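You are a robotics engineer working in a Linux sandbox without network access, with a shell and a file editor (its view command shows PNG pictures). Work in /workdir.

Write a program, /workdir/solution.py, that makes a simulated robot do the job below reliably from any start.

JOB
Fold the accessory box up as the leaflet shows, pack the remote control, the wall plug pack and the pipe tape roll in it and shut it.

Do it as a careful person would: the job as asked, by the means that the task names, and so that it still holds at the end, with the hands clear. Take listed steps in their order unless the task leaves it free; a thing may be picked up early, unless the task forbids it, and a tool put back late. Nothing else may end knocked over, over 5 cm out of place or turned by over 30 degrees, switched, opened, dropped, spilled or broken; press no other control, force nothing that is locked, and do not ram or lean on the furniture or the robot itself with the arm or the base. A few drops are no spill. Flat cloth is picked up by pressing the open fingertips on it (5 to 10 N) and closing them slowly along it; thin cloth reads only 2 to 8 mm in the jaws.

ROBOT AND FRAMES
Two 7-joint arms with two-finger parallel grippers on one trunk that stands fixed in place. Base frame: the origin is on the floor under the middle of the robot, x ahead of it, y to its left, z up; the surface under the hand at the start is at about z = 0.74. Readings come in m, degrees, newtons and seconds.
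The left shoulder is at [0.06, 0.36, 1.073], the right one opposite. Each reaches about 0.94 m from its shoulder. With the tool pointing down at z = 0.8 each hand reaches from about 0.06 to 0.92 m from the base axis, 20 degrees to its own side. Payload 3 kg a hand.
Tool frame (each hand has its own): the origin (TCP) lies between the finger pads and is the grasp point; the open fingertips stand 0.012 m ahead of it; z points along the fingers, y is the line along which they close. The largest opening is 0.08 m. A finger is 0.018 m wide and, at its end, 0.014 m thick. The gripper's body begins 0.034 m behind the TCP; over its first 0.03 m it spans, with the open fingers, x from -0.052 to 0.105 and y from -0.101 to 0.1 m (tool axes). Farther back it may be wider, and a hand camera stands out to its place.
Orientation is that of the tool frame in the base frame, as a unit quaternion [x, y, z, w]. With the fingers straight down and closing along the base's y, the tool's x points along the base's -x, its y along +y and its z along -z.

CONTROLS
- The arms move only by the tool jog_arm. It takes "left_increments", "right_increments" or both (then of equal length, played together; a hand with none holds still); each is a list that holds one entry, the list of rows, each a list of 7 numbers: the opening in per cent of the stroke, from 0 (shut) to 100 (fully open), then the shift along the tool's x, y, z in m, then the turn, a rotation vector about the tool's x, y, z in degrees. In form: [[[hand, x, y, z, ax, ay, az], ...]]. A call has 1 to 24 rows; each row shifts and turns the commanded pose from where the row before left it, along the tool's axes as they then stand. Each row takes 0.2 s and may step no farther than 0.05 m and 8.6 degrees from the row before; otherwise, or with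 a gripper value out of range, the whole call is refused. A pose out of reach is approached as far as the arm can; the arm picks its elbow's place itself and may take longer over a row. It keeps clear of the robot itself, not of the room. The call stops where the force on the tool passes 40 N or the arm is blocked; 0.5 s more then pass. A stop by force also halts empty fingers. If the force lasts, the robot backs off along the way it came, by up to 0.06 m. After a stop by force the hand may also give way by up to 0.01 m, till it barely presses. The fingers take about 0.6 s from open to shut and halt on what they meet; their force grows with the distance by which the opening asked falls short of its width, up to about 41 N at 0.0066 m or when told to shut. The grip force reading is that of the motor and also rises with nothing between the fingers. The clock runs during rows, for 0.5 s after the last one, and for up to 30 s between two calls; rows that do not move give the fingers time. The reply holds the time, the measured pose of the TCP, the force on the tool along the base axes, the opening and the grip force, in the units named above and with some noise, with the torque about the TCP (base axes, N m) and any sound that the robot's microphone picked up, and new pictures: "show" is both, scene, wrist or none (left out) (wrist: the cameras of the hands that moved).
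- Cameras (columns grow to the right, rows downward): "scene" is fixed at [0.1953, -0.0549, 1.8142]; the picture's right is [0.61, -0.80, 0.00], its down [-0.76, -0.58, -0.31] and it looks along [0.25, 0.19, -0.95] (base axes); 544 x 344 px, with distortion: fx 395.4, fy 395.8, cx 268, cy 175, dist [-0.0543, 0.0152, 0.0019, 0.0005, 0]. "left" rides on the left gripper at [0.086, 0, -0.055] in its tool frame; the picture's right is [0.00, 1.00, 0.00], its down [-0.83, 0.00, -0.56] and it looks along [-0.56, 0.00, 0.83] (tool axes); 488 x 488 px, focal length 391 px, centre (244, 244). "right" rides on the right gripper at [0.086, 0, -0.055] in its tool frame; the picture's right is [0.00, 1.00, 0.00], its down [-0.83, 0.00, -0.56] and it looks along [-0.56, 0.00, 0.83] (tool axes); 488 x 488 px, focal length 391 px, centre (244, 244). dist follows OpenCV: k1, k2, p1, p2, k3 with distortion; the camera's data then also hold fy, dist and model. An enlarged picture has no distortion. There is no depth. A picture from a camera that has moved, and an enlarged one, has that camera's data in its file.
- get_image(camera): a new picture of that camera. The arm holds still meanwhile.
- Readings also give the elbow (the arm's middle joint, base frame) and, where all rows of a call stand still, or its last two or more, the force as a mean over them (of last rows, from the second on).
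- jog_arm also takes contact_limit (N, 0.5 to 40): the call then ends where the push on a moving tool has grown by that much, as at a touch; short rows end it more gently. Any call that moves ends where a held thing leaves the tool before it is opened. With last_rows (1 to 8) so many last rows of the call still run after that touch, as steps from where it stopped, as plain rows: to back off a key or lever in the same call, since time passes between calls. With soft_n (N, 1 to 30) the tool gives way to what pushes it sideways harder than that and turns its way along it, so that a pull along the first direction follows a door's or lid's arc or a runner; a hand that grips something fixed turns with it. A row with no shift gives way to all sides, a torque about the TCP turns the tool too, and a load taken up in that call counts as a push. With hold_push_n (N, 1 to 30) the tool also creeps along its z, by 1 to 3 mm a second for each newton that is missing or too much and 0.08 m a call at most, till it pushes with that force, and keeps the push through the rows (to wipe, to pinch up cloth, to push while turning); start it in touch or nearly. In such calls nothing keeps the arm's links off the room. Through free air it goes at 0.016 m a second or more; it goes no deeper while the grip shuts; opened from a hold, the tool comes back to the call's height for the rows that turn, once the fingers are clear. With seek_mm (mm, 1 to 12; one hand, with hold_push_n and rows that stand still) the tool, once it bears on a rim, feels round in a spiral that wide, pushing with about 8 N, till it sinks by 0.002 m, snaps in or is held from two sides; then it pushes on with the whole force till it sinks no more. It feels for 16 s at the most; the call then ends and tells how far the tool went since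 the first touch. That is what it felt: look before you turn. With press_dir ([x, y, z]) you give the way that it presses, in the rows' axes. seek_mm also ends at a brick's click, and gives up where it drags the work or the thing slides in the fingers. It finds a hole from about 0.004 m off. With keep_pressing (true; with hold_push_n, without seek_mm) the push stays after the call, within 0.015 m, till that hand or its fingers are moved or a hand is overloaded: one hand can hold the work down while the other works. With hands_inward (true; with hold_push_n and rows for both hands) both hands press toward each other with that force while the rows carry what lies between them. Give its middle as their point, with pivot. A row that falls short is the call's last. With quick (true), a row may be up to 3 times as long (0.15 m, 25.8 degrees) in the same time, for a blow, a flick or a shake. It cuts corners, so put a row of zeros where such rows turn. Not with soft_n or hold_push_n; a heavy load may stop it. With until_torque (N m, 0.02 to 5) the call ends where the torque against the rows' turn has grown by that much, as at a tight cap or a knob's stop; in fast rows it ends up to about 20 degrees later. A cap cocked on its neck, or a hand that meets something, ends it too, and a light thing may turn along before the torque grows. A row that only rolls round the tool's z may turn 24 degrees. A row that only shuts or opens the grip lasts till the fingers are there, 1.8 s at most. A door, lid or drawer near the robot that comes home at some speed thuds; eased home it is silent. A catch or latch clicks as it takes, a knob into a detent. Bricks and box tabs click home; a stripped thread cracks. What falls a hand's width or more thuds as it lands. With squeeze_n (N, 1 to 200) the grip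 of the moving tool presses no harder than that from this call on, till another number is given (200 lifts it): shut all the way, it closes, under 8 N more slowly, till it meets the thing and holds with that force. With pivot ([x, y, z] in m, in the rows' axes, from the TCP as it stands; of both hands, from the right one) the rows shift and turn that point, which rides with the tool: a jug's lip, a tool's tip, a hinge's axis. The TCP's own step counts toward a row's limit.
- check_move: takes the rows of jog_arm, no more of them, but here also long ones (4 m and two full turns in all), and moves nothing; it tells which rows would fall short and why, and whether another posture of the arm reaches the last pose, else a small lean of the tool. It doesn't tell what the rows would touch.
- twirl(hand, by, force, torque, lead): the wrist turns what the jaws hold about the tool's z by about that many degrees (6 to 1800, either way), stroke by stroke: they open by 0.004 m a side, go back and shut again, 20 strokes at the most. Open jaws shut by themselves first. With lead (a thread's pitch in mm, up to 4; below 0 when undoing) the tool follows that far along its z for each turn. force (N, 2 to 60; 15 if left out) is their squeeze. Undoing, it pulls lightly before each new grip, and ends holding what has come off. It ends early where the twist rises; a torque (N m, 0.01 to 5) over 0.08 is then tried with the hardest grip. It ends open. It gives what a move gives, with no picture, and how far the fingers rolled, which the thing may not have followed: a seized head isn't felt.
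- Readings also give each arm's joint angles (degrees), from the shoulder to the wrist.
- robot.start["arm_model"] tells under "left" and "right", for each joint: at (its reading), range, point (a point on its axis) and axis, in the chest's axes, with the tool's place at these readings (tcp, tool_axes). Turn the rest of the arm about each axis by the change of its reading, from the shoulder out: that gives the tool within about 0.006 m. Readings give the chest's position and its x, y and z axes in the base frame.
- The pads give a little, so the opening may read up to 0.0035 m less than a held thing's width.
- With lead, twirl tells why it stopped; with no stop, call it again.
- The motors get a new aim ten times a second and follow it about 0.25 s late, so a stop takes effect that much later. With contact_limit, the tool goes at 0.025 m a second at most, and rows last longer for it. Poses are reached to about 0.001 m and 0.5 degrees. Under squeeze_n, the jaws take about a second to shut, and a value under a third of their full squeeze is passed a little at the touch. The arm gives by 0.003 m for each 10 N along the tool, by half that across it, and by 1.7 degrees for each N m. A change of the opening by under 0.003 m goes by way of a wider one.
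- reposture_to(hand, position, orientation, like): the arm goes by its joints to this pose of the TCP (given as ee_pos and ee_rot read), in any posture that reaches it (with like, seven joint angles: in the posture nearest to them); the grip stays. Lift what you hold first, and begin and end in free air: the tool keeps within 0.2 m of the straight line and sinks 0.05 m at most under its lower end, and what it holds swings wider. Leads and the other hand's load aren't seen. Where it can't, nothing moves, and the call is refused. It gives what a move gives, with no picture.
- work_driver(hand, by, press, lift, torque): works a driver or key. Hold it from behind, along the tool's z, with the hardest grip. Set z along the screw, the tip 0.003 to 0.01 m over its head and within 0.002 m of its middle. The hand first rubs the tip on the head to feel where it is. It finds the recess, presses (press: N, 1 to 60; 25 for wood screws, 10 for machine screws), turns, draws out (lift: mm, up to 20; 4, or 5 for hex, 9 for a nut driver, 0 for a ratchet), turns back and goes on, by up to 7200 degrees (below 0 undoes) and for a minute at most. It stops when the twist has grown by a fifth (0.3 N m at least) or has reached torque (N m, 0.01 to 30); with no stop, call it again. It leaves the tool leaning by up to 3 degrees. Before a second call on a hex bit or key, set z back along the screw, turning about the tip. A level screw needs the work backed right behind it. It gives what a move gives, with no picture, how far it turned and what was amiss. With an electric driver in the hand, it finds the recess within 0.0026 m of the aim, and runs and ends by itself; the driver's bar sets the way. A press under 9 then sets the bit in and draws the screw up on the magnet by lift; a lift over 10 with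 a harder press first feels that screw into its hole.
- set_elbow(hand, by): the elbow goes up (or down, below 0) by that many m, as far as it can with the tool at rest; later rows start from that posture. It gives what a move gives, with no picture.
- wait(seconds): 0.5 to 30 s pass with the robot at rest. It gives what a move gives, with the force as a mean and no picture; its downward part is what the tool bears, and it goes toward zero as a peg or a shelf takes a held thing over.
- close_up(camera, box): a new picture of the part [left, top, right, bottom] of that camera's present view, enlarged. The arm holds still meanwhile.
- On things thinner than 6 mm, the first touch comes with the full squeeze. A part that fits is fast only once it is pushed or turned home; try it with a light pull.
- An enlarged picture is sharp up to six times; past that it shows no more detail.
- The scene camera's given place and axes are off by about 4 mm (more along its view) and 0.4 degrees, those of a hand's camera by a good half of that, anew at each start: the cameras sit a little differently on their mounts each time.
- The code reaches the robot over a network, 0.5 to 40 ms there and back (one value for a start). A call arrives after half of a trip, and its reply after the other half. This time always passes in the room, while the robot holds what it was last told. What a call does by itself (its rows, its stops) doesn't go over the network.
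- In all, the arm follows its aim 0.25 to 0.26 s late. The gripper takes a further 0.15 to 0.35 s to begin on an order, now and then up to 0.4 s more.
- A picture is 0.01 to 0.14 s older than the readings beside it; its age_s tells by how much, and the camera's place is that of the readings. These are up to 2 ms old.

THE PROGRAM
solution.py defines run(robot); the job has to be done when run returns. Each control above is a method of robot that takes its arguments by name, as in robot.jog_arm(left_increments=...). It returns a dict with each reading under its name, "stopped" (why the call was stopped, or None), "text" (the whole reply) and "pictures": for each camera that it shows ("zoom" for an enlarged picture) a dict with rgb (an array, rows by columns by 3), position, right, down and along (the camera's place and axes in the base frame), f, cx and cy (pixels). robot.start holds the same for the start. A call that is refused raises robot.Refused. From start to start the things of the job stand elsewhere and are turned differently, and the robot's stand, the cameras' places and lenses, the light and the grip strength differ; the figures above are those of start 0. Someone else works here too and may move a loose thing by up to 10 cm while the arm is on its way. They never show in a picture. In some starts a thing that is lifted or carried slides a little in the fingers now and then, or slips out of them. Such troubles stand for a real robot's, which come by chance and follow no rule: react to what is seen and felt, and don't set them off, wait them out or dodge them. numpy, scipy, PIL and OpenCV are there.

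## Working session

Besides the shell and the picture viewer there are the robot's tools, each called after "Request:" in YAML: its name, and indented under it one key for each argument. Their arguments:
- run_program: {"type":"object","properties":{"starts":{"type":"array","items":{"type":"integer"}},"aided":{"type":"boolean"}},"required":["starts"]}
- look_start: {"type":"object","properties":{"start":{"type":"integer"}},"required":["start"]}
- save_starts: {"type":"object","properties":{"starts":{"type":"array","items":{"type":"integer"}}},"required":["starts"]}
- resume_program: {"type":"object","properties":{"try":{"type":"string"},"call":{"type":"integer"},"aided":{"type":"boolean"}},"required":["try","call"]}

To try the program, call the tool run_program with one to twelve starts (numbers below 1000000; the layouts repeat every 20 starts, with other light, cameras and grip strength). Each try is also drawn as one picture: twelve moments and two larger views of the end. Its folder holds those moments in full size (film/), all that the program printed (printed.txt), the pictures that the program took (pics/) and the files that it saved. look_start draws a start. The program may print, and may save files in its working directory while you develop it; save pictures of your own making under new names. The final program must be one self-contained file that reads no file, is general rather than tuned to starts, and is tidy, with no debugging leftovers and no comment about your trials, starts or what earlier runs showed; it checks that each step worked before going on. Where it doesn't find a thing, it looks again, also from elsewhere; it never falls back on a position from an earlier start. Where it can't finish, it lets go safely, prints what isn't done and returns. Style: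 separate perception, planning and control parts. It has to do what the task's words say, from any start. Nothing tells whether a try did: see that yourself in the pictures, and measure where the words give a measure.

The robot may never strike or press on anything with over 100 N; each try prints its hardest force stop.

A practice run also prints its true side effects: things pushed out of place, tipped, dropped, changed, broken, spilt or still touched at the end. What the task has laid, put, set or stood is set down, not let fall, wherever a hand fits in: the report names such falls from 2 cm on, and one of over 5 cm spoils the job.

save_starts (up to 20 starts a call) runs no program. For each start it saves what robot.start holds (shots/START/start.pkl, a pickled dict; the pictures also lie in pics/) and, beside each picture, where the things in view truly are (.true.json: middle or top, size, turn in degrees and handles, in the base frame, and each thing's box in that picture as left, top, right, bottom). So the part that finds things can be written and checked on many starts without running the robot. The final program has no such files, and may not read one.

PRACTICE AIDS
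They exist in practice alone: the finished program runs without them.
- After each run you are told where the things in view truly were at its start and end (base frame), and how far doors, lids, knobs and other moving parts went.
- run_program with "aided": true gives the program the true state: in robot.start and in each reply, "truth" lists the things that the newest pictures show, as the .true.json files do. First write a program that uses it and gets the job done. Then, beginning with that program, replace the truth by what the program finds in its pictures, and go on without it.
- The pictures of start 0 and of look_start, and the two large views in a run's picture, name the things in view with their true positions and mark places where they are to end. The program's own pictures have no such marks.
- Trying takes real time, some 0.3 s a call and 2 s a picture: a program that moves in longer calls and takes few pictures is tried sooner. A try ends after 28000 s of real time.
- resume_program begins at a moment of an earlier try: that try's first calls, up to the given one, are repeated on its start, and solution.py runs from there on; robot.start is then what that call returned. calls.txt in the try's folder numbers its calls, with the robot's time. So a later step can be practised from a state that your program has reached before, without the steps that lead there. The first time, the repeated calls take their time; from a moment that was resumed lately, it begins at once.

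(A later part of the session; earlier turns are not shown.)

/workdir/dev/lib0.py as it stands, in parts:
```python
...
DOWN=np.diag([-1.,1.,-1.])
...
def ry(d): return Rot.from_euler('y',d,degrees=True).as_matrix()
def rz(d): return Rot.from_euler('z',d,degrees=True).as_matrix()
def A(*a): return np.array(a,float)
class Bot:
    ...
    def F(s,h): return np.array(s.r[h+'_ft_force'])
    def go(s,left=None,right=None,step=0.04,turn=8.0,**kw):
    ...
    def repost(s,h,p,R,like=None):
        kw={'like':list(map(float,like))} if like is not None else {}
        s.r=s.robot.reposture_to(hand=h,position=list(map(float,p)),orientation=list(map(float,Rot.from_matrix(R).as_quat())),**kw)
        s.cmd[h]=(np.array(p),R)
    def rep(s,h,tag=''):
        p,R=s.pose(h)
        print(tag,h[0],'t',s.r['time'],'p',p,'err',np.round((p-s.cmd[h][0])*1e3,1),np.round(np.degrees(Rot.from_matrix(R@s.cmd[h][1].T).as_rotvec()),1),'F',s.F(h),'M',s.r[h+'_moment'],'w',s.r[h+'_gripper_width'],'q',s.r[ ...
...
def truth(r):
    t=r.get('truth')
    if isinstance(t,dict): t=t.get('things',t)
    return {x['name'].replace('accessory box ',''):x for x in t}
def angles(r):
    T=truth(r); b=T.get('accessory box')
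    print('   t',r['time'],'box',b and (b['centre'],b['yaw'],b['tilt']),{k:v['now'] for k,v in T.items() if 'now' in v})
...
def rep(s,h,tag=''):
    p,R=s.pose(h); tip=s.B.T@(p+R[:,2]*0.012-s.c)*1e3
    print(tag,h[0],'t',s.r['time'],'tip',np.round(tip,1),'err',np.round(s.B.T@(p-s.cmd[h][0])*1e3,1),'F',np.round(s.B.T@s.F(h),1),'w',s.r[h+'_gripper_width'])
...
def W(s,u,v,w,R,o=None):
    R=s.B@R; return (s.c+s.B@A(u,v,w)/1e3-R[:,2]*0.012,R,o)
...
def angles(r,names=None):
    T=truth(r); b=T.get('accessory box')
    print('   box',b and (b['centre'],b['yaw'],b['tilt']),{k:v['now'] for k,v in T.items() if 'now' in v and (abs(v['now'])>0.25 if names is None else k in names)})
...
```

```bash
cd /workdir
cat > dev/e12.py <<'E'
def run(robot):
    t0=time.time()
    b=Bot(robot); b.c=A(0.458,-0.0152,0.74); b.B=rz(2.55); W=b.W
    RL=rz(175)@DOWN; RR=ry(-3)@rz(90)@DOWN
    b.repost('left',*W(95,-30,200,RL)[:2]); b.go(right=W(-90,-30,100,RR,90))
    b.go(left=W(95,-30,6,RL),right=W(-90,-30,7,RR))
    b.go(left=W(95,-30,0,RL),step=0.0009); b.rep('left'); b.go(left=[b.cmd['left']]*5,hold_push_n=20,keep_pressing=True); b.rep('left')
    tgt=A(-89.5,-30,3.5); cmd=A(-89.5,-30,4.5)
    for k in range(2):
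        b.go(right=W(*cmd,RR),step=0.002); b.rep('right'); cmd=cmd+(tgt-b.tip('right'))
    p,R=b.cmd['right']
    b.go(right=[(p,R,0)]*4,squeeze_n=6); b.rep('right'); b.rep('left'); angles(b.r); print(b.r['right_grip_force'])
    for h in (5,10,15,20,28,36,44,52):
        b.go(right=(p+A(0,0,h/1e3),R),step=0.003); b.rep('right',h); angles(b.r)
        n=truth(b.r)['front wall']['now']; m=np.radians(n); F=b.B.T@b.F('right'); print('      radial %.1f moment %.3f'%(F@A(-np.cos(m),0,np.sin(m)),-F@A(np.sin(m),0,np.cos(m))*0.062),b.r['right_grip_force'])
        if n<h/3: break
    p,R=b.cmd['right']
    b.go(right=[(p,R,100)]*3,show='both'); angles(b.r); b.rep('left')
    b.r=robot.wait(seconds=3); angles(b.r)
    print(time.time()-t0)
E
cat dev/lib0.py dev/e12.py > solution.py
```

```text
(no output)
```

Request:
run_program:
  starts: [1]
  aided: true

```text
start 1: the program ran to its end; ended at 24 s after 11 calls; force stops 1, the hardest at 40 N; side effects: kit box back is still touched; picture: runs/018_start1/film.png
truly, at the start (base frame, m): accessory box middle [0.458, -0.015, 0.741], turned -87.0 degrees; remote control middle [0.672, 0.346, 0.749], turned 169.0 degrees; accessory box inside top [0.462, -0.015, 0.743], turned -87.0 degrees; wall plug pack middle [0.729, -0.217, 0.751], turned 1.0 degrees; pipe tape roll middle [0.408, -0.331, 0.752], turned 105.0 degrees; accessory box left lid wing middle [0.638, 0.108, 0.741], turned to 0.0 degrees (shut 90.0, open 0.0); accessory box left back ear middle [0.544, 0.116, 0.741], turned to 0.0 degrees (shut 90.0, open 0.0); accessory box left inner wall middle [0.449, 0.189, 0.741], turned to 0.0 degrees (shut 90.0, open 0.0); accessory box left wall top middle [0.451, 0.155, 0.741],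 turned to 0.0 degrees (shut 90.0, open 0.0); accessory box left outer wall middle [0.452, 0.12, 0.741], turned to 0.0 degrees (shut 90.0, open 0.0); accessory box right inner wall middle [0.467, -0.219, 0.741], turned to 0.0 degrees (shut 90.0, open 0.0); accessory box lid middle [0.643, -0.007, 0.741], turned to -0.0 degrees (shut 90.0, open 0.0); accessory box right wall top middle [0.466, -0.185, 0.741], turned to 0.0 degrees (shut 90.0, open 0.0); accessory box back wall middle [0.551, -0.011, 0.741], turned to -0.0 degrees (shut 90.0, open 0.0); accessory box tuck flap middle [0.73, -0.003, 0.741], turned to -0.0 degrees (shut 90.0, open 0.0); accessory box right outer wall middle [0.464, -0.15, 0.741], turned to 0.0 degrees (shut 90.0, open 0.0)
truly, at the end (base frame, m): accessory box middle [0.472, -0.016, 0.742], turned -88.0 degrees; remote control middle [0.672, 0.346, 0.749], turned 169.0 degrees; wall plug pack middle [0.729, -0.217, 0.751], turned 1.0 degrees; accessory box back wall middle [0.565, -0.012, 0.741], turned to 0.0 degrees (shut 90.0, open 0.0); accessory box front wall middle [0.379, -0.02, 0.742], turned to -0.0 degrees (shut 90.0, open 0.0); accessory box right back ear middle [0.569, -0.139, 0.742], turned to 0.2 degrees (shut 90.0, open 0.0); accessory box right front ear middle [0.386, -0.147, 0.742], turned to 0.0 degrees (shut 90.0, open 0.0); accessory box lid middle [0.656, -0.008, 0.741], turned to -0.0 degrees (shut 90.0, open 0.0); accessory box right lid wing middle [0.662, -0.123, 0.742], turned to 0.1 degrees (shut 90.0, open 0.0); accessory box right outer wall middle [0.478, -0.151, 0.742], turned to 0.0 degrees (shut 90.0, open 0.0); accessory box left back ear middle [0.558, 0.115, 0.742], turned to 0.2 degrees (shut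 90.0, open 0.0); accessory box left front ear middle [0.375, 0.108, 0.742], turned to -0.0 degrees (shut 90.0, open 0.0); accessory box right wall top middle [0.479, -0.186, 0.742], turned to -0.0 degrees (shut 90.0, open 0.0); accessory box left lid wing middle [0.652, 0.107, 0.742], turned to 0.2 degrees (shut 90.0, open 0.0); accessory box left outer wall middle [0.466, 0.119, 0.742], turned to 0.0 degrees (shut 90.0, open 0.0); accessory box tuck flap middle [0.744, -0.004, 0.741], turned to -0.0 degrees (shut 90.0, open 0.0)
truly, parts that move: accessory box left lid wing turns from 90 (shut) to 0 (open) degrees: 0 at the start, 0 to 0.2 on the way, 0.2 at the end; accessory box left back ear turns from 90 (shut) to 0 (open) degrees: 0 at the start, 0 to 0.2 on the way, 0.2 at the end; accessory box left inner wall turns from 90 (shut) to 0 (open) degrees: 0 at the start, 0 to 0 on the way, 0 at the end; accessory box left wall top turns from 90 (shut) to 0 (open) degrees: 0 at the start, 0 to 0 on the way, 0 at the end; accessory box left outer wall turns from 90 (shut) to 0 (open) degrees: 0 at the start, 0 to 0 on the way, 0 at the end; accessory box right inner wall turns from 90 (shut) to 0 (open) degrees: 0 at the start, 0 to 0 on the way, 0 at the end; accessory box lid turns from 90 (shut) to 0 (open) degrees: -0 at the start, -0 to -0 on the way, -0 at the end; accessory box right wall top turns from 90 (shut) to 0 (open) degrees: 0 at the start, 0 to 0 on the way, -0 at the end
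 l t 10.8 tip [ 95.6 -30.3   3.1] err [ 0.5 -0.3  3.1] F [-1.6  1.5  9. ] w 0.0801
 l t 12.3 tip [ 95.8 -30.6   3. ] err [ 0.7 -0.6  3. ] F [-2.3  3.9 18.3] w 0.0801
 r t 13.2 tip [-90.2 -29.8   3.9] err [-0.8  0.2 -0.6] F [ 0.6 -0.1  0.1] w 0.0722
 r t 14.0 tip [-89.4 -30.    3.2] err [-0.6  0.2 -0.9] F [0.5 0.7 0. ] w 0.0722
STOP stopped in row 1 (left hand): the force on the tool passed its limit at 40 N (the readings
 r t 17.5 tip [-91.6 -30.4   3. ] err [0. 0. 0.] F [ 0.2  0.6 -0.4] w 0.0478
 l t 17.5 tip [ 98.5 -31.3   3.5] err [ 3.4 -1.3  3.5] F [-0.  -0.2  1.4] w 0.0801
   box ([0.467, -0.016, 0.742], -87.0, 0) {}
0.5
5 r t 18.7 tip [-89.3 -30.2   8.5] err [-0.5 -0.1 -0.6] F [-0.8  0.4 -0.3] w 0.0301
   box ([0.472, -0.016, 0.742], -88.0, 0) {}
      radial 0.8 moment 0.019 0.2
   box ([0.472, -0.016, 0.742], -88.0, 0) {}
 l t 20.4 tip [ 98.6 -31.2   3.5] err [ 3.5 -1.2  3.5] F [-0.4  0.3 -0.3] w 0.0802
   box ([0.472, -0.016, 0.742], -88.0, 0) {}
32.31112742424011
```

```bash
cd /workdir
cat > dev/e13.py <<'E'
def run(robot):
    t0=time.time()
    b=Bot(robot); b.c=A(0.458,-0.0152,0.74); b.B=rz(2.55); W=b.W
    RL=rz(175)@DOWN; RR=ry(2)@DOWN
    b.repost('left',*W(95,-30,200,RL)[:2]); b.go(right=W(-138,-30,100,RR,0))
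    b.go(left=W(95,-30,7,RL),right=W(-136,-30,5,RR))
    cmd=A(-136,-30,2.5)
    def to(tgt,step):
        nonlocal cmd
        cmd=cmd+(tgt-b.tip('right')); b.go(right=W(*cmd,RR),step=step); b.rep('right')
    b.go(right=W(*cmd,RR),step=0.002); b.rep('right')
    to(A(-135,-30,1.6),0.001); to(A(-131,-30,1.6),0.001)
    b.go(left=W(95,-30,0,RL),step=0.0009); b.go(left=[b.cmd['left']]*5,hold_push_n=20,keep_pressing=True); b.rep('left'); angles(b.r)
    def by(d,step):
        nonlocal cmd
        cmd=cmd+d; w=W(*cmd,RR); b.go(right=[w],step=step); b.rep('right'); 
        return b.B.T@b.F('right')
    def load(P):
        for k in range(8):
            F=-(b.B.T@b.F('right'))[0]
            if F>P-1: break
            by(A(np.clip((P-F)*0.13,0.2,0.6),0,0),0.0002)
    load(4); by(A(0.1,0,4),0.001); angles(b.r)
    u=b.tip('right')[0]
    by(A(-2,0,0),0.001); to(A(u-1,-30,1.1),0.001); to(A(u-0.8,-30,0.8),0.001); angles(b.r)
    load(6); a0=1.2
    d=lambda a: A(-np.cos(np.radians(a)),0,np.sin(np.radians(a)))*62+A(-np.sin(np.radians(a)),0,-np.cos(np.radians(a)))*1.5
    for a in (5,10,15,20,25,30,37,45,55,65):
        F=-(b.B.T@b.F('right'))[0]
        by(d(a)-d(a0)+A(np.clip((7-F)*0.1,-0.4,0.4),0,0),0.0015); angles(b.r); a0=a
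        n=truth(b.r)['front wall']['now']; m=np.radians(n); F=b.B.T@b.F('right'); print('      radial %.1f moment %.3f'%(F@A(-np.cos(m),0,np.sin(m)),-F@A(np.sin(m),0,np.cos(m))*0.062))
        if n<a/3: break
    by(A(-45,0,0),0.01); angles(b.r); b.rep('left')
    b.r=robot.wait(seconds=3); angles(b.r)
    print(time.time()-t0)
E
cat dev/lib0.py dev/e13.py > solution.py
```

```text
(no output)
```

Request:
run_program:
  starts: [1]
  aided: true

```text
start 1: the program ran to its end; ended at 36 s after 25 calls; force stops 0; side effects: kit box back is still touched; picture: runs/019_start1/film.png
truly, at the start (base frame, m): accessory box middle [0.458, -0.015, 0.741], turned -87.0 degrees; remote control middle [0.672, 0.346, 0.749], turned 169.0 degrees; accessory box inside top [0.462, -0.015, 0.743], turned -87.0 degrees; wall plug pack middle [0.729, -0.217, 0.751], turned 1.0 degrees; pipe tape roll middle [0.408, -0.331, 0.752], turned 105.0 degrees; accessory box left lid wing middle [0.638, 0.108, 0.741], turned to 0.0 degrees (shut 90.0, open 0.0); accessory box left back ear middle [0.544, 0.116, 0.741], turned to 0.0 degrees (shut 90.0, open 0.0); accessory box left inner wall middle [0.449, 0.189, 0.741], turned to 0.0 degrees (shut 90.0, open 0.0); accessory box left wall top middle [0.451, 0.155, 0.741], turned to 0.0 degrees (shut 90.0, open 0.0); accessory box left outer wall middle [0.452, 0.12, 0.741], turned to 0.0 degrees (shut 90.0, open 0.0); accessory box right inner wall middle [0.467, -0.219, 0.741], turned to 0.0 degrees (shut 90.0, open 0.0); accessory box lid middle [0.643, -0.007, 0.741], turned to -0.0 degrees (shut 90.0, open 0.0); accessory box right wall top middle [0.466, -0.185, 0.741], turned to 0.0 degrees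 (shut 90.0, open 0.0); accessory box back wall middle [0.551, -0.011, 0.741], turned to -0.0 degrees (shut 90.0, open 0.0); accessory box tuck flap middle [0.73, -0.003, 0.741], turned to -0.0 degrees (shut 90.0, open 0.0); accessory box right outer wall middle [0.464, -0.15, 0.741], turned to 0.0 degrees (shut 90.0, open 0.0)
truly, at the end (base frame, m): accessory box middle [0.461, -0.016, 0.742], turned -87.0 degrees; remote control middle [0.672, 0.346, 0.749], turned 169.0 degrees; wall plug pack middle [0.729, -0.217, 0.751], turned 1.0 degrees; pipe tape roll middle [0.408, -0.331, 0.752], turned 105.0 degrees; accessory box back wall middle [0.554, -0.012, 0.741], turned to 0.0 degrees (shut 90.0, open 0.0); accessory box front wall middle [0.369, -0.02, 0.742], turned to -0.0 degrees (shut 90.0, open 0.0); accessory box lid middle [0.645, -0.007, 0.741], turned to 0.0 degrees (shut 90.0, open 0.0); accessory box right back ear middle [0.559, -0.139, 0.742], turned to 0.1 degrees (shut 90.0, open 0.0); accessory box right lid wing middle [0.652, -0.123, 0.742], turned to 0.1 degrees (shut 90.0, open 0.0); accessory box right front ear middle [0.375, -0.147, 0.742], turned to 0.0 degrees (shut 90.0, open 0.0); accessory box right outer wall middle [0.467, -0.151, 0.742], turned to 0.1 degrees (shut 90.0, open 0.0); accessory box left back ear middle [0.547, 0.116, 0.742], turned to 0.0 degrees (shut 90.0, open 0.0); accessory box right wall top middle [0.469, -0.186, 0.742], turned to -0.0 degrees (shut 90.0, open 0.0); accessory box left lid wing middle [0.641, 0.108, 0.742], turned to 0.1 degrees (shut 90.0, open 0.0); accessory box left front ear middle [0.364, 0.107, 0.742], turned to 0.0 degrees (shut 90.0, open 0.0); accessory box tuck flap middle [0.733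, -0.003, 0.742], turned to -0.0 degrees (shut 90.0, open 0.0)
truly, parts that move: accessory box left lid wing turns from 90 (shut) to 0 (open) degrees: 0 at the start, 0 to 0.1 on the way, 0.1 at the end; accessory box left back ear turns from 90 (shut) to 0 (open) degrees: 0 at the start, 0 to 0 on the way, 0 at the end; accessory box left inner wall turns from 90 (shut) to 0 (open) degrees: 0 at the start, 0 to 0 on the way, 0 at the end; accessory box left wall top turns from 90 (shut) to 0 (open) degrees: 0 at the start, 0 to 0 on the way, 0 at the end; accessory box left outer wall turns from 90 (shut) to 0 (open) degrees: 0 at the start, 0 to 0 on the way, 0 at the end; accessory box right inner wall turns from 90 (shut) to 0 (open) degrees: 0 at the start, 0 to 0 on the way, 0 at the end; accessory box lid turns from 90 (shut) to 0 (open) degrees: -0 at the start, -0 to -0 on the way, 0 at the end; accessory box right wall top turns from 90 (shut) to 0 (open) degrees: 0 at the start, 0 to 0 on the way, -0 at the end
 r t 9.2 tip [-135.   -29.     2.4] err [ 1.   1.  -0.1] F [0.5 0.4 0.2] w 0.0002
 r t 10.1 tip [-135.2  -30.2    1.3] err [ 0.8  0.8 -0.4] F [ 1.2  0.3 -0.1] w 0.0002
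 r t 11.7 tip [-131.9  -30.3    2. ] err [-0.1  0.4  0. ] F [ 0.6 -0.1  0.1] w 0.0002
 l t 15.3 tip [ 95.6 -30.2   3. ] err [ 0.6 -0.2  3. ] F [-5.8  5.5 19.2] w 0.0801
   box ([0.46, -0.015, 0.742], -87.0, 0) {}
 r t 16.5 tip [-132.2  -30.2    2.1] err [-0.9  0.5  0.1] F [0.1 0.7 0.6] w 0.0002
 r t 17.6 tip [-131.4  -30.2    2.3] err [-0.6  0.6  0.3] F [-2.3  0.2  1.4] w 0.0002
 r t 18.6 tip [-130.6  -30.4    2.2] err [-0.   0.4  0.2] F [-2.8 -0.1  0.3] w 0.0002
 r t 19.3 tip [-130.6  -30.4    2.2] err [-0.2  0.4  0.2] F [-2.8  0.  -0.3] w 0.0002
 r t 20.1 tip [-130.6  -30.4    2.2] err [-0.4  0.4  0.2] F [-2.5 -0.8  0.1] w 0.0002
 r t 20.8 tip [-130.5  -30.4    2.2] err [-0.5  0.4  0.2] F [-3.1  0.3  0.1] w 0.0002
 r t 22.4 tip [-129.6  -30.8    6. ] err [ 0.2 -0.1  0. ] F [-0.2 -1.5  0.8] w 0.0002
   box ([0.461, -0.016, 0.742], -87.0, 0) {}
 r t 23.3 tip [-131.6  -30.8    6.3] err [0.2 0.  0.3] F [-1.   0.8  0.3] w 0.0002
 r t 25.0 tip [-130.6  -30.6    0.8] err [ 0.2 -0.6  0. ] F [ 0.3 -0.5 -0.7] w 0.0002
 r t 25.8 tip [-130.7  -29.3    1.2] err [-0.1  0.1  0.4] F [ 0.6 -0.7 -1.3] w 0.0002
   box ([0.461, -0.016, 0.742], -87.0, 0) {}
 r t 26.9 tip [-130.4  -29.3    1.3] err [-0.4  0.1  0.5] F [-1.3  0.1  0.3] w 0.0002
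 r t 28.1 tip [-130.3  -29.5    0.7] err [-0.8 -0.1 -0.1] F [-4.1  0.5  0.6] w 0.0002
 r t 29.0 tip [-130.3  -29.5    0.7] err [-1.  -0.1 -0.1] F [-2.4  1.   0.4] w 0.0002
 r t 30.2 tip [-130.2  -29.6    0.7] err [-1.4 -0.2 -0.1] F [-5.4 -1.   0.7] w 0.0002
 r t 31.3 tip [-130.   -29.5    4.7] err [-1.5 -0.  -0.2] F [-4.7  0.2  0.4] w 0.0002
   box ([0.461, -0.016, 0.743], -87.0, 1) {'back wall': 1.3}
      radial 4.7 moment -0.025
 r t 32.9 tip [-172.1  -28.5    5.2] err [1.3 0.9 0.3] F [-0.4 -0.1 -0.3] w 0.0002
   box ([0.461, -0.016, 0.742], -87.0, 0) {}
 l t 32.9 tip [ 97.2 -31.1   3.1] err [ 2.1 -1.1  3.1] F [-1.4  2.8 20. ] w 0.0801
   box ([0.461, -0.016, 0.742], -87.0, 0) {}
61.62076210975647
```

```bash
cd /workdir; tail -6 runs/019_start1/calls.txt | cut -c1-150
cat > dev/e14.py <<'E'
def run(robot):
    t0=time.time()
    b=Bot(robot); b.c=A(0.4605,-0.0157,0.74); b.B=rz(2.55); W=b.W
    RR=ry(2)@DOWN
    b.rep('right'); cmd=b.tip('right')+A(1.4,0.2,0.1)
    def by(d,step):
        nonlocal cmd
        cmd=cmd+d; w=W(*cmd,RR); b.go(right=[w],step=step); b.rep('right'); 
    b.cmd['right']=W(*cmd,RR)[:2]
    def load(P):
        for k in range(8):
            F=-(b.B.T@b.F('right'))[0]
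            if F>P-1: break
            by(A(np.clip((P-F)*0.2,0.3,0.8),0,0),0.0003)
    load(10); a0=0
    d=lambda a: A(-np.cos(np.radians(a)),0,np.sin(np.radians(a)))*62+A(-np.sin(np.radians(a)),0,-np.cos(np.radians(a)))*1.5
    for a in (5,10,15,20,25,30,37,45,55,65):
        F=-(b.B.T@b.F('right'))[0]
        by(d(a)-d(a0)+A(np.clip((11-F)*0.15,-0.6,0.6),0,0),0.0015); angles(b.r); a0=a
        n=truth(b.r)['front wall']['now']; m=np.radians(n); F=b.B.T@b.F('right'); print('      radial %.1f moment %.3f'%(F@A(-np.cos(m),0,np.sin(m)),-F@A(np.sin(m),0,np.cos(m))*0.062))
        if -F[0]<1.5: break
    by(A(-45,0,0),0.01); angles(b.r); b.rep('left')
    b.r=robot.wait(seconds=3); angles(b.r)
    print(time.time()-t0)
E
cat dev/lib0.py dev/e14.py > solution.py
```

```text
20 28.1 s jog_arm
21 29.0 s jog_arm
22 30.2 s jog_arm
23 31.3 s jog_arm
24 32.9 s jog_arm
25 36.4 s wait
```

Request:
resume_program:
  try: "runs/019_start1"
  call: 22
  aided: true

```text
start 1: the program ran to its end; ended at 54 s after 15 calls; force stops 0; side effects: kit box back is still touched; picture: runs/020_start1/film.png
truly, at the start (base frame, m): accessory box middle [0.458, -0.015, 0.741], turned -87.0 degrees; remote control middle [0.672, 0.346, 0.749], turned 169.0 degrees; accessory box inside top [0.462, -0.015, 0.743], turned -87.0 degrees; wall plug pack middle [0.729, -0.217, 0.751], turned 1.0 degrees; pipe tape roll middle [0.408, -0.331, 0.752], turned 105.0 degrees; accessory box left lid wing middle [0.638, 0.108, 0.741], turned to 0.0 degrees (shut 90.0, open 0.0); accessory box left back ear middle [0.544, 0.116, 0.741], turned to 0.0 degrees (shut 90.0, open 0.0); accessory box left inner wall middle [0.449, 0.189, 0.741], turned to 0.0 degrees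 (shut 90.0, open 0.0); accessory box left wall top middle [0.451, 0.155, 0.741], turned to 0.0 degrees (shut 90.0, open 0.0); accessory box left outer wall middle [0.452, 0.12, 0.741], turned to 0.0 degrees (shut 90.0, open 0.0); accessory box right inner wall middle [0.467, -0.219, 0.741], turned to 0.0 degrees (shut 90.0, open 0.0); accessory box lid middle [0.643, -0.007, 0.741], turned to -0.0 degrees (shut 90.0, open 0.0); accessory box right wall top middle [0.466, -0.185, 0.741], turned to 0.0 degrees (shut 90.0, open 0.0); accessory box back wall middle [0.551, -0.011, 0.741], turned to -0.0 degrees (shut 90.0, open 0.0); accessory box tuck flap middle [0.73, -0.003, 0.741], turned to -0.0 degrees (shut 90.0, open 0.0); accessory box right outer wall middle [0.464, -0.15, 0.741], turned to 0.0 degrees (shut 90.0, open 0.0)
truly, at the end (base frame, m): accessory box middle [0.465, -0.016, 0.742], turned -87.0 degrees; remote control middle [0.672, 0.346, 0.749], turned 169.0 degrees; wall plug pack middle [0.729, -0.217, 0.751], turned 1.0 degrees; pipe tape roll middle [0.408, -0.331, 0.752], turned 105.0 degrees; accessory box back wall middle [0.558, -0.012, 0.741], turned to 0.0 degrees (shut 90.0, open 0.0); accessory box front wall middle [0.373, -0.02, 0.749], turned to 14.6 degrees (shut 90.0, open 0.0); accessory box lid middle [0.649, -0.007, 0.742], turned to 0.1 degrees (shut 90.0, open 0.0); accessory box right back ear middle [0.562, -0.139, 0.742], turned to 0.2 degrees (shut 90.0, open 0.0); accessory box right lid wing middle [0.655, -0.123, 0.742], turned to 0.2 degrees (shut 90.0, open 0.0); accessory box right front ear middle [0.38, -0.147, 0.749], turned to 0.0 degrees (shut 90.0, open 0.0); accessory box right outer wall middle [0.471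, -0.151, 0.742], turned to 0.6 degrees (shut 90.0, open 0.0); accessory box left back ear middle [0.551, 0.116, 0.742], turned to 0.1 degrees (shut 90.0, open 0.0); accessory box right wall top middle [0.473, -0.185, 0.742], turned to -0.0 degrees (shut 90.0, open 0.0); accessory box left lid wing middle [0.645, 0.108, 0.742], turned to 0.1 degrees (shut 90.0, open 0.0); accessory box left front ear middle [0.369, 0.108, 0.749], turned to -0.0 degrees (shut 90.0, open 0.0); accessory box tuck flap middle [0.737, -0.004, 0.742], turned to -0.0 degrees (shut 90.0, open 0.0)
truly, parts that move: accessory box left lid wing turns from 90 (shut) to 0 (open) degrees: 0 at the start, 0 to 0.1 on the way, 0.1 at the end; accessory box left back ear turns from 90 (shut) to 0 (open) degrees: 0 at the start, 0 to 0.1 on the way, 0.1 at the end; accessory box left inner wall turns from 90 (shut) to 0 (open) degrees: 0 at the start, 0 to 0 on the way, 0 at the end; accessory box left wall top turns from 90 (shut) to 0 (open) degrees: 0 at the start, 0 to 0 on the way, 0 at the end; accessory box left outer wall turns from 90 (shut) to 0 (open) degrees: 0 at the start, 0 to 0 on the way, 0 at the end; accessory box right inner wall turns from 90 (shut) to 0 (open) degrees: 0 at the start, 0 to 0 on the way, 0 at the end; accessory box lid turns from 90 (shut) to 0 (open) degrees: -0 at the start, -0 to 0.1 on the way, 0.1 at the end; accessory box right wall top turns from 90 (shut) to 0 (open) degrees: 0 at the start, 0 to 0 on the way, -0 at the end
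4  5.1] w 0.0
 r t 34.7 tip [-131.7  -28.8    5.1] err [-2.  -0.2 -1. ] F [-7.3  0.7 -0.5] w 0.0
   box ([0.462, -0.016, 0.743], -87.0, 1) {'back wall': 1.4}
      radial 7.3 moment 0.032
 r t 36.0 tip [-131.1  -28.6   10.8] err [-2.5 -0.  -0.7] F [-8.9 -0.7  0.2] w 0.0
   box ([0.462, -0.016, 0.745], -88.0, 3) {'back wall': 3.0, 'front wall': 0.5}
      radial 8.9 moment -0.008
 r t 37.4 tip [-130.6  -28.8   15.5] err [-3.4 -0.2 -1.3] F [-12.1  -0.2   0.2] w 0.0
   box ([0.463, -0.016, 0.746], -88.0, 4) {'back wall': 4.2, 'front wall': 1.1, 'right outer wall': 0.4}
      radial 12.1 moment 0.002
 r t 38.7 tip [-130.2  -28.5   21. ] err [-4.3  0.2 -1. ] F [-12.7   1.3   0.8] w 0.0
   box ([0.463, -0.016, 0.748], -87.0, 6) {'back wall': 5.7, 'front wall': 1.7, 'right outer wall': 0.6}
      radial 12.7 moment -0.026
 r t 40.0 tip [-129.3  -28.6   26.2] err [-5.   0.  -0.8] F [-16.7  -0.4   0.4] w 0.0
   box ([0.463, -0.016, 0.749], -87.0, 7) {'back wall': 6.9, 'front wall': 2.8, 'right outer wall': 0.8}
      radial 16.7 moment 0.026
 r t 41.4 tip [-127.1  -29.8   31.2] err [-4.7 -1.2 -0.7] F [-16.7  -0.3   1.3] w 0.0
   box ([0.465, -0.016, 0.75], -87.0, 8) {'back wall': 8.0, 'front wall': 4.3, 'right outer wall': 1.2}
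      radial 16.8 moment -0.003
 r t 43.0 tip [-125.   -29.4   37.2] err [-6.  -0.8 -1.1] F [-17.3  -1.2   2.6] w 0.0
   box ([0.466, -0.016, 0.751], -87.0, 9) {'back wall': 9.1, 'front wall': 6.6, 'right outer wall': 1.2}
      radial 17.5 moment -0.037
 r t 44.7 tip [-121.6  -29.    43.8] err [-7.5 -0.3 -1.2] F [-21.4  -1.    4.1] w 0.0
   box ([0.467, -0.015, 0.752], -87.0, 10) {'back wall': 9.6, 'front wall': 11.4, 'right outer wall': 1.3}
      radial 21.8 moment 0.013
 r t 46.6 tip [-108.9  -28.2   51.6] err [-2.4  0.4 -0.5] F [-8.7 -0.7  2.7] w 0.0
   box ([0.467, -0.015, 0.744], -87.0, 3) {'back wall': 2.6, 'front wall': 40.8, 'right outer wall': 1.1}
      radial 8.4 moment 0.227
 r t 48.8 tip [-102.3  -28.5   54.5] err [-5.4  0.1 -3.3] F [ 0.2 -0.7 -0.2] w 0.0
   box ([0.465, -0.016, 0.742], -87.0, 0) {'front wall': 14.6, 'right outer wall': 0.6}
      radial -0.2 moment 0.009
 r t 50.3 tip [-147.5  -27.4   55.4] err [-5.6  1.2 -2.4] F [ 0.6 -0.8 -1.3] w 0.0
   box ([0.465, -0.016, 0.742], -87.0, 0) {'front wall': 14.6, 'right outer wall': 0.6}
 l t 50.3 tip [ 99.1 -29.9   3.1] err [ 4.6 -0.4 -0.1] F [ 7.6  1.1 19.7] w 0.0802
   box ([0.465, -0.016, 0.742], -87.0, 0) {'front wall': 14.6, 'right outer wall': 0.6}
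60.781991720199585
```

```bash
cd /workdir
cat > dev/layouts.py <<'E'
import json,glob,numpy as np,cv2
def lay(n):
    T={}
    for f in glob.glob(f'/workdir/shots/{n}/pics/*.true.json'):
        for t in json.load(open(f))['things']: T[t['name']]=t
    return T
if __name__=='__main__':
    for n in range(20):
        T=lay(n); b=T['accessory box']; th=b['yaw']+90; c=np.array(b['centre'][:2]); a=np.radians(th); B=np.array([[np.cos(a),-np.sin(a)],[np.sin(a),np.cos(a)]])
        s=f'{n:2d} c {c[0]:.3f} {c[1]:6.3f} th {th:5.0f} '
        for k in ('remote control','wall plug pack','pipe tape roll'):
            if k in T:
                p=np.array(T[k]['centre'][:2]); q=B.T@(p-c)*1e3; s+=f'| {k[:4]} {p[0]:.2f} {p[1]:5.2f} uv {q[0]:4.0f} {q[1]:4.0f} y{T[k]["yaw"]:4.0f} '
            else: s+='| ? '
        print(s)
E
python3 dev/layouts.py; python3 -c "
import pickle; S=pickle.load(open('shots/0/start.pkl','rb')); print(S.keys()); print(S['arm_model']['left']); print(S['text'][:600])"
```

```text
 0 c 0.394  0.073 th     2 | remo 0.37  0.46 uv  -13  390 y 127 | wall 0.42 -0.29 uv   10 -365 y  64 | pipe 0.55 -0.17 uv  145 -243 y 112 
 1 c 0.458 -0.015 th     3 | remo 0.67  0.35 uv  233  349 y 169 | wall 0.73 -0.22 uv  260 -216 y   1 | pipe 0.41 -0.33 uv  -66 -313 y 105 
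 2 c 0.386  0.000 th    28 | remo 0.53  0.35 uv  292  243 y -32 | wall 0.49 -0.41 uv -100 -411 y -62 | pipe 0.60 -0.21 uv   92 -290 y-113 
 3 c 0.470  0.021 th     0 | remo 0.48  0.39 uv   10  370 y -99 | wall 0.73 -0.28 uv  256 -303 y-122 | pipe 0.50 -0.32 uv   33 -342 y  91 
 4 c 0.356  0.072 th    -3 | remo 0.49  0.43 uv  116  370 y   2 | wall 0.41 -0.25 uv   70 -316 y  77 | pipe 0.53 -0.16 uv  190 -222 y-155 
 5 c 0.447 -0.026 th    -1 | remo 0.37  0.35 uv  -87  378 y -74 | wall 0.59 -0.26 uv  144 -236 y 143 | pipe 0.49 -0.34 uv   46 -311 y  22 
 6 c 0.413 -0.012 th     8 | remo 0.50  0.35 uv  134  346 y  45 | wall 0.57 -0.33 uv  108 -336 y-175 | pipe 0.40 -0.37 uv  -66 -355 y-145 
 7 c 0.379 -0.050 th    25 | remo 0.60  0.31 uv  357  235 y -34 | wall 0.37 -0.40 uv -154 -313 y  35 | pipe 0.33 -0.28 uv -142 -192 y-143 
 8 c 0.419 -0.009 th    13 | remo 0.56  0.23 uv  188  206 y  84 | wall 0.33 -0.37 uv -170 -334 y  11 | pipe 0.53 -0.33 uv   32 -334 y -32 
 9 c 0.358 -0.009 th    17 | remo 0.55  0.30 uv  277  236 y 169 | wall 0.41 -0.31 uv  -43 -305 y  60 | pipe 0.42 -0.43 uv  -62 -422 y 103 
10 c 0.432 -0.058 th    10 | remo 0.55  0.32 uv  183  354 y -83 | wall 0.63 -0.33 uv  152 -304 y -69 | pipe 0.49 -0.39 uv   -4 -332 y 104 
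11 c 0.539  0.000 th   -19 | remo 0.59  0.27 uv  -35  274 y  70 | wall 0.43 -0.30 uv   -5 -316 y -86 | pipe 0.75 -0.24 uv  282 -160 y  87 
12 c 0.340  0.083 th    22 | remo 0.41  0.48 uv  212  343 y  -4 | wall 0.53 -0.22 uv   64 -351 y 147 | pipe 0.44 -0.41 uv  -94 -498 y-169 
13 c 0.491 -0.050 th   -16 | remo 0.49  0.40 uv -127  428 y  20 | wall 0.73 -0.30 uv  294 -172 y 158 | pipe 0.55 -0.34 uv  137 -267 y  45 
14 c 0.451 -0.011 th     1 | remo 0.66  0.21 uv  215  217 y -15 | wall 0.47 -0.37 uv   17 -357 y 123 | pipe 0.60 -0.33 uv  141 -318 y  29 
15 c 0.419 -0.085 th     8 | remo 0.45  0.40 uv  100  475 y 161 | wall 0.52 -0.47 uv   43 -394 y -43 | pipe 0.59 -0.32 uv  138 -253 y -72 
16 c 0.367 -0.085 th   -29 | remo 0.59  0.20 uv   58  352 y  72 | wall 0.57 -0.40 uv  330 -178 y-106 | pipe 0.32 -0.39 uv  106 -284 y 163 
17 c 0.430 -0.092 th    16 | remo 0.34  0.29 uv   19  393 y 178 | wall 0.36 -0.44 uv -161 -314 y  10 | pipe 0.41 -0.34 uv  -86 -233 y  91 
18 c 0.469 -0.015 th    -8 | remo 0.50  0.34 uv  -22  360 y 107 | wall 0.57 -0.29 uv  140 -259 y -22 | pipe 0.72 -0.22 uv  279 -172 y-123 
19 c 0.360 -0.066 th    28 | remo 0.48  0.38 uv  317  341 y  45 | wall 0.35 -0.38 uv -159 -274 y 142 | pipe 0.68 -0.31 uv  168 -367 y  24 
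dict_keys(['stopped', 'text', 'time', 'left_ee_pos', 'left_ee_rot', 'left_ft_force', 'left_moment', 'left_gripper_width', 'left_grip_force', 'left_joint angles', 'left_elbow', 'right_ee_pos', 'right_ee_rot', 'right_ft_force', 'right_moment', 'right_gripper_width', 'right_grip_force', 'right_joint angles', 'right_elbow', 'chest position', 'chest axes', 'pictures', 'arm_model'])
{'at': [4.53, -4.18, 4.94, 128.2, 0.43, 55.96, 9.2], 'range': [[-164.0, 164.0], [-99.0, 99.0], [-164.0, 164.0], [6.0, 174.0], [-164.0, 164.0], [-33.0, 179.0], [-209.0, 119.0]], 'point': [[0.06, 0.36, 0.0], [0.06, 0.36, 0.0], [0.0371, 0.3618, 0.3152], [0.1182, 0.3483, 0.3211], [0.4778, 0.2893, 0.1746], [0.4778, 0.2893, 0.1746], [0.5647, 0.2752, 0.0676]], 'axis': [[0.0, 0.0, -1.0], [0.0789, 0.9969, 0.0], [0.0726, -0.0057, -0.9973], [0.1642, 0.9864, 0.0063], [-0.818, 0.1327, 0.5597], [0.1601, 0.9871, 0.0001], [-0.0001, 0.0, 1.0]], 'slides': [False, False, False, False, False, False, False], 'tcp': [0.5647, 0.2752, -0.0324], 'tool_axes': [[-1.0, 0.0001, -0.0001], [0.0001, 1.0, 0.0], [0.0001, 0.0, -1.0]]}
time: 0.0
left_ee_pos: [0.5647, 0.2749, 1.0406]
left_ee_rot: [0.0, 1.0, 0.0, 0.0]
left_ft_force: [0.7, -0.4, -0.3]
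left_moment: [0.02, -0.02, 0.02]
left_gripper_width: 0.0799
left_grip_force: 0.0
left_joint angles: [4.5, -4.2, 4.9, 128.2, 0.4, 56.0, 9.2]
left_elbow: [0.1181, 0.3469, 1.3927]
right_ee_pos: [0.5742, -0.1636, 0.9934]
right_ee_rot: [0.0, 1.0, 0.0, 0.0]
right_ft_force: [0.5, 1.6, -0.8]
right_moment: [-0.02, 0.05, -0.01]
right_gripper_width: 0.0805
right_grip_force: 0.0
right_joint angles: [15.3, 5.6, 5.7, 123.6, -0.7, 50.8, 21.4]
right_elbow: [0.1673, -0.3194, 1.3817]
chest position
```

```bash
cd /workdir; cat > dev/e15.py <<'E'
def run(robot):
    t0=time.time()
    b=Bot(robot); b.c=A(0.458,-0.0152,0.74); b.B=rz(2.55); W=b.W
    RL=rz(175)@DOWN; RR=ry(2)@DOWN; V=-45
    b.repost('left',*W(35,-10,150,RL)[:2]); b.go(right=W(-138,V,100,RR,0))
    b.go(left=W(35,-10,7,RL),right=W(-136,V,5,RR))
    cmd=A(-136,V,2.0)
    def to(tgt,step):
        nonlocal cmd
        cmd=cmd+(tgt-b.tip('right')); b.go(right=W(*cmd,RR),step=step); b.rep('right')
    def by(d,step,say=True):
        nonlocal cmd
        cmd=cmd+d; w=W(*cmd,RR); b.go(right=[w],step=step)
        if say: b.rep('right')
    b.go(right=W(*cmd,RR),step=0.002); b.rep('right')
    to(A(-131,V,1.2),0.001); to(A(-131,V,1.0),0.0005)
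    b.go(left=W(35,-10,0,RL),step=0.0009); b.go(left=[b.cmd['left']]*5,hold_push_n=22,keep_pressing=True); b.rep('left'); angles(b.r)
    def load(P):
        for k in range(8):
            F=-(b.B.T@b.F('right'))[0]
            if F>P-1: break
            by(A(np.clip((P-F)*0.2,0.3,1.0),0,0),0.0003)
    load(11); a0=0; t1=b.tip('right')
    d=lambda a: A(-np.cos(np.radians(a)),0,np.sin(np.radians(a)))*62+A(-np.sin(np.radians(a)),0,-np.cos(np.radians(a)))*1.0
    for a in (5,10,15,20,25,31,38,46):
        m=np.radians(a0); r=A(np.cos(m),0,-np.sin(m)); F=-(b.B.T@b.F('right'))@r
        by(d(a)-d(a0)+r*np.clip((13-F)*0.15,-0.6,0.8),0.0015); angles(b.r); a0=a
        n=truth(b.r)['front wall']['now']; m=np.radians(n); F=b.B.T@b.F('right'); print('      radial %.1f moment %.3f'%(F@A(-np.cos(m),0,np.sin(m)),-F@A(np.sin(m),0,np.cos(m))*0.062))
        if -F[0]<1.5: break
    T=truth(b.r); b.c[:2]=T['accessory box']['centre'][:2]
    def arc(a):
        m=np.radians(a)
        if a<=90: return W(-61.5-62*np.cos(m)-1.5*np.sin(m)-9,V,max(2.5,62*np.sin(m)-13),RR)
        return W(-61.5-49*np.cos(m)-1.5*np.sin(m)-9,V,49*np.sin(m)-1.5*np.cos(m),RR)
    t=b.tip('right'); b.go(right=[W(-140,V,t[2],RR),W(-140,V,5,RR)],step=0.01); angles(b.r)
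    a0=10
    for a in (45,70,90,110,125):
        b.go(right=[arc(x) for x in np.arange(a0,a+1,5)],step=0.01); b.r=robot.wait(seconds=1); b.rep('right',a); angles(b.r)
        m=np.radians(truth(b.r)['front wall']['now']); F=b.B.T@b.F('right'); print('      moment %.3f'%(-F@A(np.sin(m),0,np.cos(m))*(0.062 if a<90 else 0.049)))
        if a>45:
            a0=a-45; b.go(right=[arc(x) for x in np.arange(a,a0-1,-15)],step=0.02); angles(b.r)
        else: a0=a
    b.r=robot.wait(seconds=10); angles(b.r); b.rep('left')
    print(time.time()-t0)
E
cat dev/lib0.py dev/e15.py > solution.py
```

```text
(no output)
```

Request:
run_program:
  starts: [1]
  aided: true

```text
start 1: the program ran to its end; ended at 57 s after 29 calls; force stops 1, the hardest at 40 N; side effects: kit box is still touched; picture: runs/021_start1/film.png
truly, at the start (base frame, m): accessory box middle [0.458, -0.015, 0.741], turned -87.0 degrees; remote control middle [0.672, 0.346, 0.749], turned 169.0 degrees; accessory box inside top [0.462, -0.015, 0.743], turned -87.0 degrees; wall plug pack middle [0.729, -0.217, 0.751], turned 1.0 degrees; pipe tape roll middle [0.408, -0.331, 0.752], turned 105.0 degrees; accessory box left lid wing middle [0.638, 0.108, 0.741], turned to 0.0 degrees (shut 90.0, open 0.0); accessory box left back ear middle [0.544, 0.116, 0.741], turned to 0.0 degrees (shut 90.0, open 0.0); accessory box left inner wall middle [0.449, 0.189, 0.741], turned to 0.0 degrees (shut 90.0, open 0.0); accessory box left wall top middle [0.451, 0.155, 0.741], turned to 0.0 degrees (shut 90.0, open 0.0); accessory box left outer wall middle [0.452, 0.12, 0.741], turned to 0.0 degrees (shut 90.0, open 0.0); accessory box right inner wall middle [0.467, -0.219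, 0.741], turned to 0.0 degrees (shut 90.0, open 0.0); accessory box lid middle [0.643, -0.007, 0.741], turned to -0.0 degrees (shut 90.0, open 0.0); accessory box right wall top middle [0.466, -0.185, 0.741], turned to 0.0 degrees (shut 90.0, open 0.0); accessory box back wall middle [0.551, -0.011, 0.741], turned to -0.0 degrees (shut 90.0, open 0.0); accessory box tuck flap middle [0.73, -0.003, 0.741], turned to -0.0 degrees (shut 90.0, open 0.0); accessory box right outer wall middle [0.464, -0.15, 0.741], turned to 0.0 degrees (shut 90.0, open 0.0)
truly, at the end (base frame, m): accessory box middle [0.464, -0.015, 0.741], turned -87.0 degrees; remote control middle [0.672, 0.346, 0.749], turned 169.0 degrees; wall plug pack middle [0.729, -0.217, 0.751], turned 1.0 degrees; accessory box back wall middle [0.557, -0.011, 0.741], turned to 0.0 degrees (shut 90.0, open 0.0); accessory box front wall middle [0.371, -0.02, 0.742], turned to 1.1 degrees (shut 90.0, open 0.0); accessory box right front ear middle [0.379, -0.147, 0.742], turned to 0.0 degrees (shut 90.0, open 0.0); accessory box right outer wall middle [0.471, -0.15, 0.742], turned to 0.0 degrees (shut 90.0, open 0.0); accessory box right back ear middle [0.562, -0.138, 0.742], turned to 0.0 degrees (shut 90.0, open 0.0); accessory box left outer wall middle [0.457, 0.119, 0.741], turned to 0.0 degrees (shut 90.0, open 0.0); accessory box left back ear middle [0.549, 0.116, 0.742], turned to 0.0 degrees (shut 90.0, open 0.0); accessory box lid middle [0.648, -0.006, 0.741], turned to -0.0 degrees (shut 90.0, open 0.0); accessory box right wall top middle [0.472, -0.185, 0.742], turned to -0.0 degrees (shut 90.0, open 0.0); accessory box left wall top middle [0.456, 0.154, 0.742], turned to -0.0 degrees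 (shut 90.0, open 0.0); accessory box left front ear middle [0.366, 0.107, 0.742], turned to 0.0 degrees (shut 90.0, open 0.0); accessory box right lid wing middle [0.655, -0.121, 0.742], turned to 0.0 degrees (shut 90.0, open 0.0); accessory box right inner wall middle [0.474, -0.219, 0.742], turned to -0.0 degrees (shut 90.0, open 0.0)
truly, parts that move: accessory box left lid wing turns from 90 (shut) to 0 (open) degrees: 0 at the start, 0 to 0 on the way, 0 at the end; accessory box left back ear turns from 90 (shut) to 0 (open) degrees: 0 at the start, 0 to 0 on the way, 0 at the end; accessory box left inner wall turns from 90 (shut) to 0 (open) degrees: 0 at the start, 0 to 0 on the way, 0 at the end; accessory box left wall top turns from 90 (shut) to 0 (open) degrees: 0 at the start, 0 to 0 on the way, -0 at the end; accessory box left outer wall turns from 90 (shut) to 0 (open) degrees: 0 at the start, 0 to 0 on the way, 0 at the end; accessory box right inner wall turns from 90 (shut) to 0 (open) degrees: 0 at the start, 0 to 0 on the way, -0 at the end; accessory box lid turns from 90 (shut) to 0 (open) degrees: -0 at the start, -0 to -0 on the way, -0 at the end; accessory box right wall top turns from 90 (shut) to 0 (open) degrees: 0 at the start, 0 to 0 on the way, -0 at the end
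 r t 8.6 tip [-135.8  -45.     3.1] err [ 0.1 -0.   1.1] F [0.6 0.5 0.2] w 0.0
 r t 10.3 tip [-132.2  -43.9    1.1] err [-1.   1.1  1. ] F [-0.1  0.3  0.2] w 0.0
 r t 11.6 tip [-130.9  -45.     0.6] err [-1.   1.1  0.6] F [-0.5 -0.3  1.7] w 0.0
 l t 15.3 tip [ 36.1 -10.1   3.1] err [ 1.1 -0.1  3.1] F [-3.2  7.4 24.1] w 0.0802
   box ([0.46, -0.015, 0.741], -87.0, 0) {}
 r t 16.7 tip [-131.   -45.8    0.7] err [-2.   0.3  0.7] F [-2.1  0.9  3.2] w 0.0
 r t 18.0 tip [-130.8  -45.7    0.7] err [-2.8  0.4  0.7] F [-8.2 -2.8  5.1] w 0.0
 r t 18.9 tip [-130.6  -45.7    0.7] err [-3.2  0.4  0.7] F [-9.5 -2.8  5.1] w 0.0
 r t 19.7 tip [-130.5  -45.7    0.7] err [-3.4  0.4  0.7] F [-10.4  -2.2   5.4] w 0.0
STOP stopped in row 2 (left hand): the force on the tool passed its limit at 40 N (the readings
 r t 20.6 tip [-130.   -46.7    0.8] err [0. 0. 0.] F [-0.8 -0.2  0.1] w 0.0
   box ([0.462, -0.016, 0.741], -87.0, 0) {'front wall': 0.3}
      radial 0.8 moment -0.006
   box ([0.462, -0.016, 0.741], -87.0, 0) {'front wall': 0.3}
45 r t 25.2 tip [-114.3  -44.3   31.6] err [1.1 0.7 0.8] F [-0.  -0.6 -0.6] w 0.0
   box ([0.464, -0.015, 0.741], -87.0, 0) {'front wall': 1.1}
      moment 0.037
70 r t 28.5 tip [-95.7 -43.9  44.4] err [-2.6  1.1 -0.9] F [ 0.3 -0.2 -0.3] w 0.0
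   box ([0.464, -0.015, 0.741], -87.0, 0) {'front wall': 1.1}
      moment 0.018
   box ([0.464, -0.015, 0.741], -87.0, 0) {'front wall': 1.1}
90 r t 34.1 tip [-94.8 -44.2  44.1] err [-22.8   0.8  -4.9] F [ 0.1  0.2 -0.6] w 0.0
   box ([0.464, -0.015, 0.741], -87.0, 0) {'front wall': 1.1}
      moment 0.029
   box ([0.464, -0.015, 0.741], -87.0, 0) {'front wall': 1.1}
110 r t 39.8 tip [-95.5 -45.2  45. ] err [-40.3  -0.2  -1.6] F [0.5 0.5 0.4] w 0.0
   box ([0.464, -0.015, 0.741], -87.0, 0) {'front wall': 1.1}
      moment -0.020
   box ([0.464, -0.015, 0.741], -87.0, 0) {'front wall': 1.1}
125 r t 45.6 tip [-92.2 -45.1  42.7] err [-48.5  -0.1   1.7] F [ 0.2 -0.   1.1] w 0.0
   box ([0.464, -0.015, 0.741], -87.0, 0) {'front wall': 1.1}
      moment -0.054
   box ([0.464, -0.015, 0.741], -87.0, 0) {'front wall': 1.1}
   box ([0.464, -0.015, 0.741], -87.0, 0) {'front wall': 1.1}
 l t 57.5 tip [33.2 -9.3  3.4] err [ 2.1 -0.3  3.4] F [-0.9  0.1  2.3] w 0.0802
80.54524111747742
```

```bash
cd /workdir; cut -c1-140 $(ls -d runs/* | tail -1)/printed.txt | head -32
```

```text
 r t 8.6 tip [-135.8  -45.     3.1] err [ 0.1 -0.   1.1] F [0.6 0.5 0.2] w 0.0
 r t 10.3 tip [-132.2  -43.9    1.1] err [-1.   1.1  1. ] F [-0.1  0.3  0.2] w 0.0
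 r t 11.6 tip [-130.9  -45.     0.6] err [-1.   1.1  0.6] F [-0.5 -0.3  1.7] w 0.0
 l t 15.3 tip [ 36.1 -10.1   3.1] err [ 1.1 -0.1  3.1] F [-3.2  7.4 24.1] w 0.0802
   box ([0.46, -0.015, 0.741], -87.0, 0) {}
 r t 16.7 tip [-131.   -45.8    0.7] err [-2.   0.3  0.7] F [-2.1  0.9  3.2] w 0.0
 r t 18.0 tip [-130.8  -45.7    0.7] err [-2.8  0.4  0.7] F [-8.2 -2.8  5.1] w 0.0
 r t 18.9 tip [-130.6  -45.7    0.7] err [-3.2  0.4  0.7] F [-9.5 -2.8  5.1] w 0.0
 r t 19.7 tip [-130.5  -45.7    0.7] err [-3.4  0.4  0.7] F [-10.4  -2.2   5.4] w 0.0
STOP stopped in row 2 (left hand): the force on the tool passed its limit at 40 N (the readings
 r t 20.6 tip [-130.   -46.7    0.8] err [0. 0. 0.] F [-0.8 -0.2  0.1] w 0.0
   box ([0.462, -0.016, 0.741], -87.0, 0) {'front wall': 0.3}
      radial 0.8 moment -0.006
   box ([0.462, -0.016, 0.741], -87.0, 0) {'front wall': 0.3}
45 r t 25.2 tip [-114.3  -44.3   31.6] err [1.1 0.7 0.8] F [-0.  -0.6 -0.6] w 0.0
   box ([0.464, -0.015, 0.741], -87.0, 0) {'front wall': 1.1}
      moment 0.037
70 r t 28.5 tip [-95.7 -43.9  44.4] err [-2.6  1.1 -0.9] F [ 0.3 -0.2 -0.3] w 0.0
   box ([0.464, -0.015, 0.741], -87.0, 0) {'front wall': 1.1}
      moment 0.018
   box ([0.464, -0.015, 0.741], -87.0, 0) {'front wall': 1.1}
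90 r t 34.1 tip [-94.8 -44.2  44.1] err [-22.8   0.8  -4.9] F [ 0.1  0.2 -0.6] w 0.0
   box ([0.464, -0.015, 0.741], -87.0, 0) {'front wall': 1.1}
      moment 0.029
   box ([0.464, -0.015, 0.741], -87.0, 0) {'front wall': 1.1}
110 r t 39.8 tip [-95.5 -45.2  45. ] err [-40.3  -0.2  -1.6] F [0.5 0.5 0.4] w 0.0
   box ([0.464, -0.015, 0.741], -87.0, 0) {'front wall': 1.1}
      moment -0.020
   box ([0.464, -0.015, 0.741], -87.0, 0) {'front wall': 1.1}
125 r t 45.6 tip [-92.2 -45.1  42.7] err [-48.5  -0.1   1.7] F [ 0.2 -0.   1.1] w 0.0
   box ([0.464, -0.015, 0.741], -87.0, 0) {'front wall': 1.1}
      moment -0.054
```

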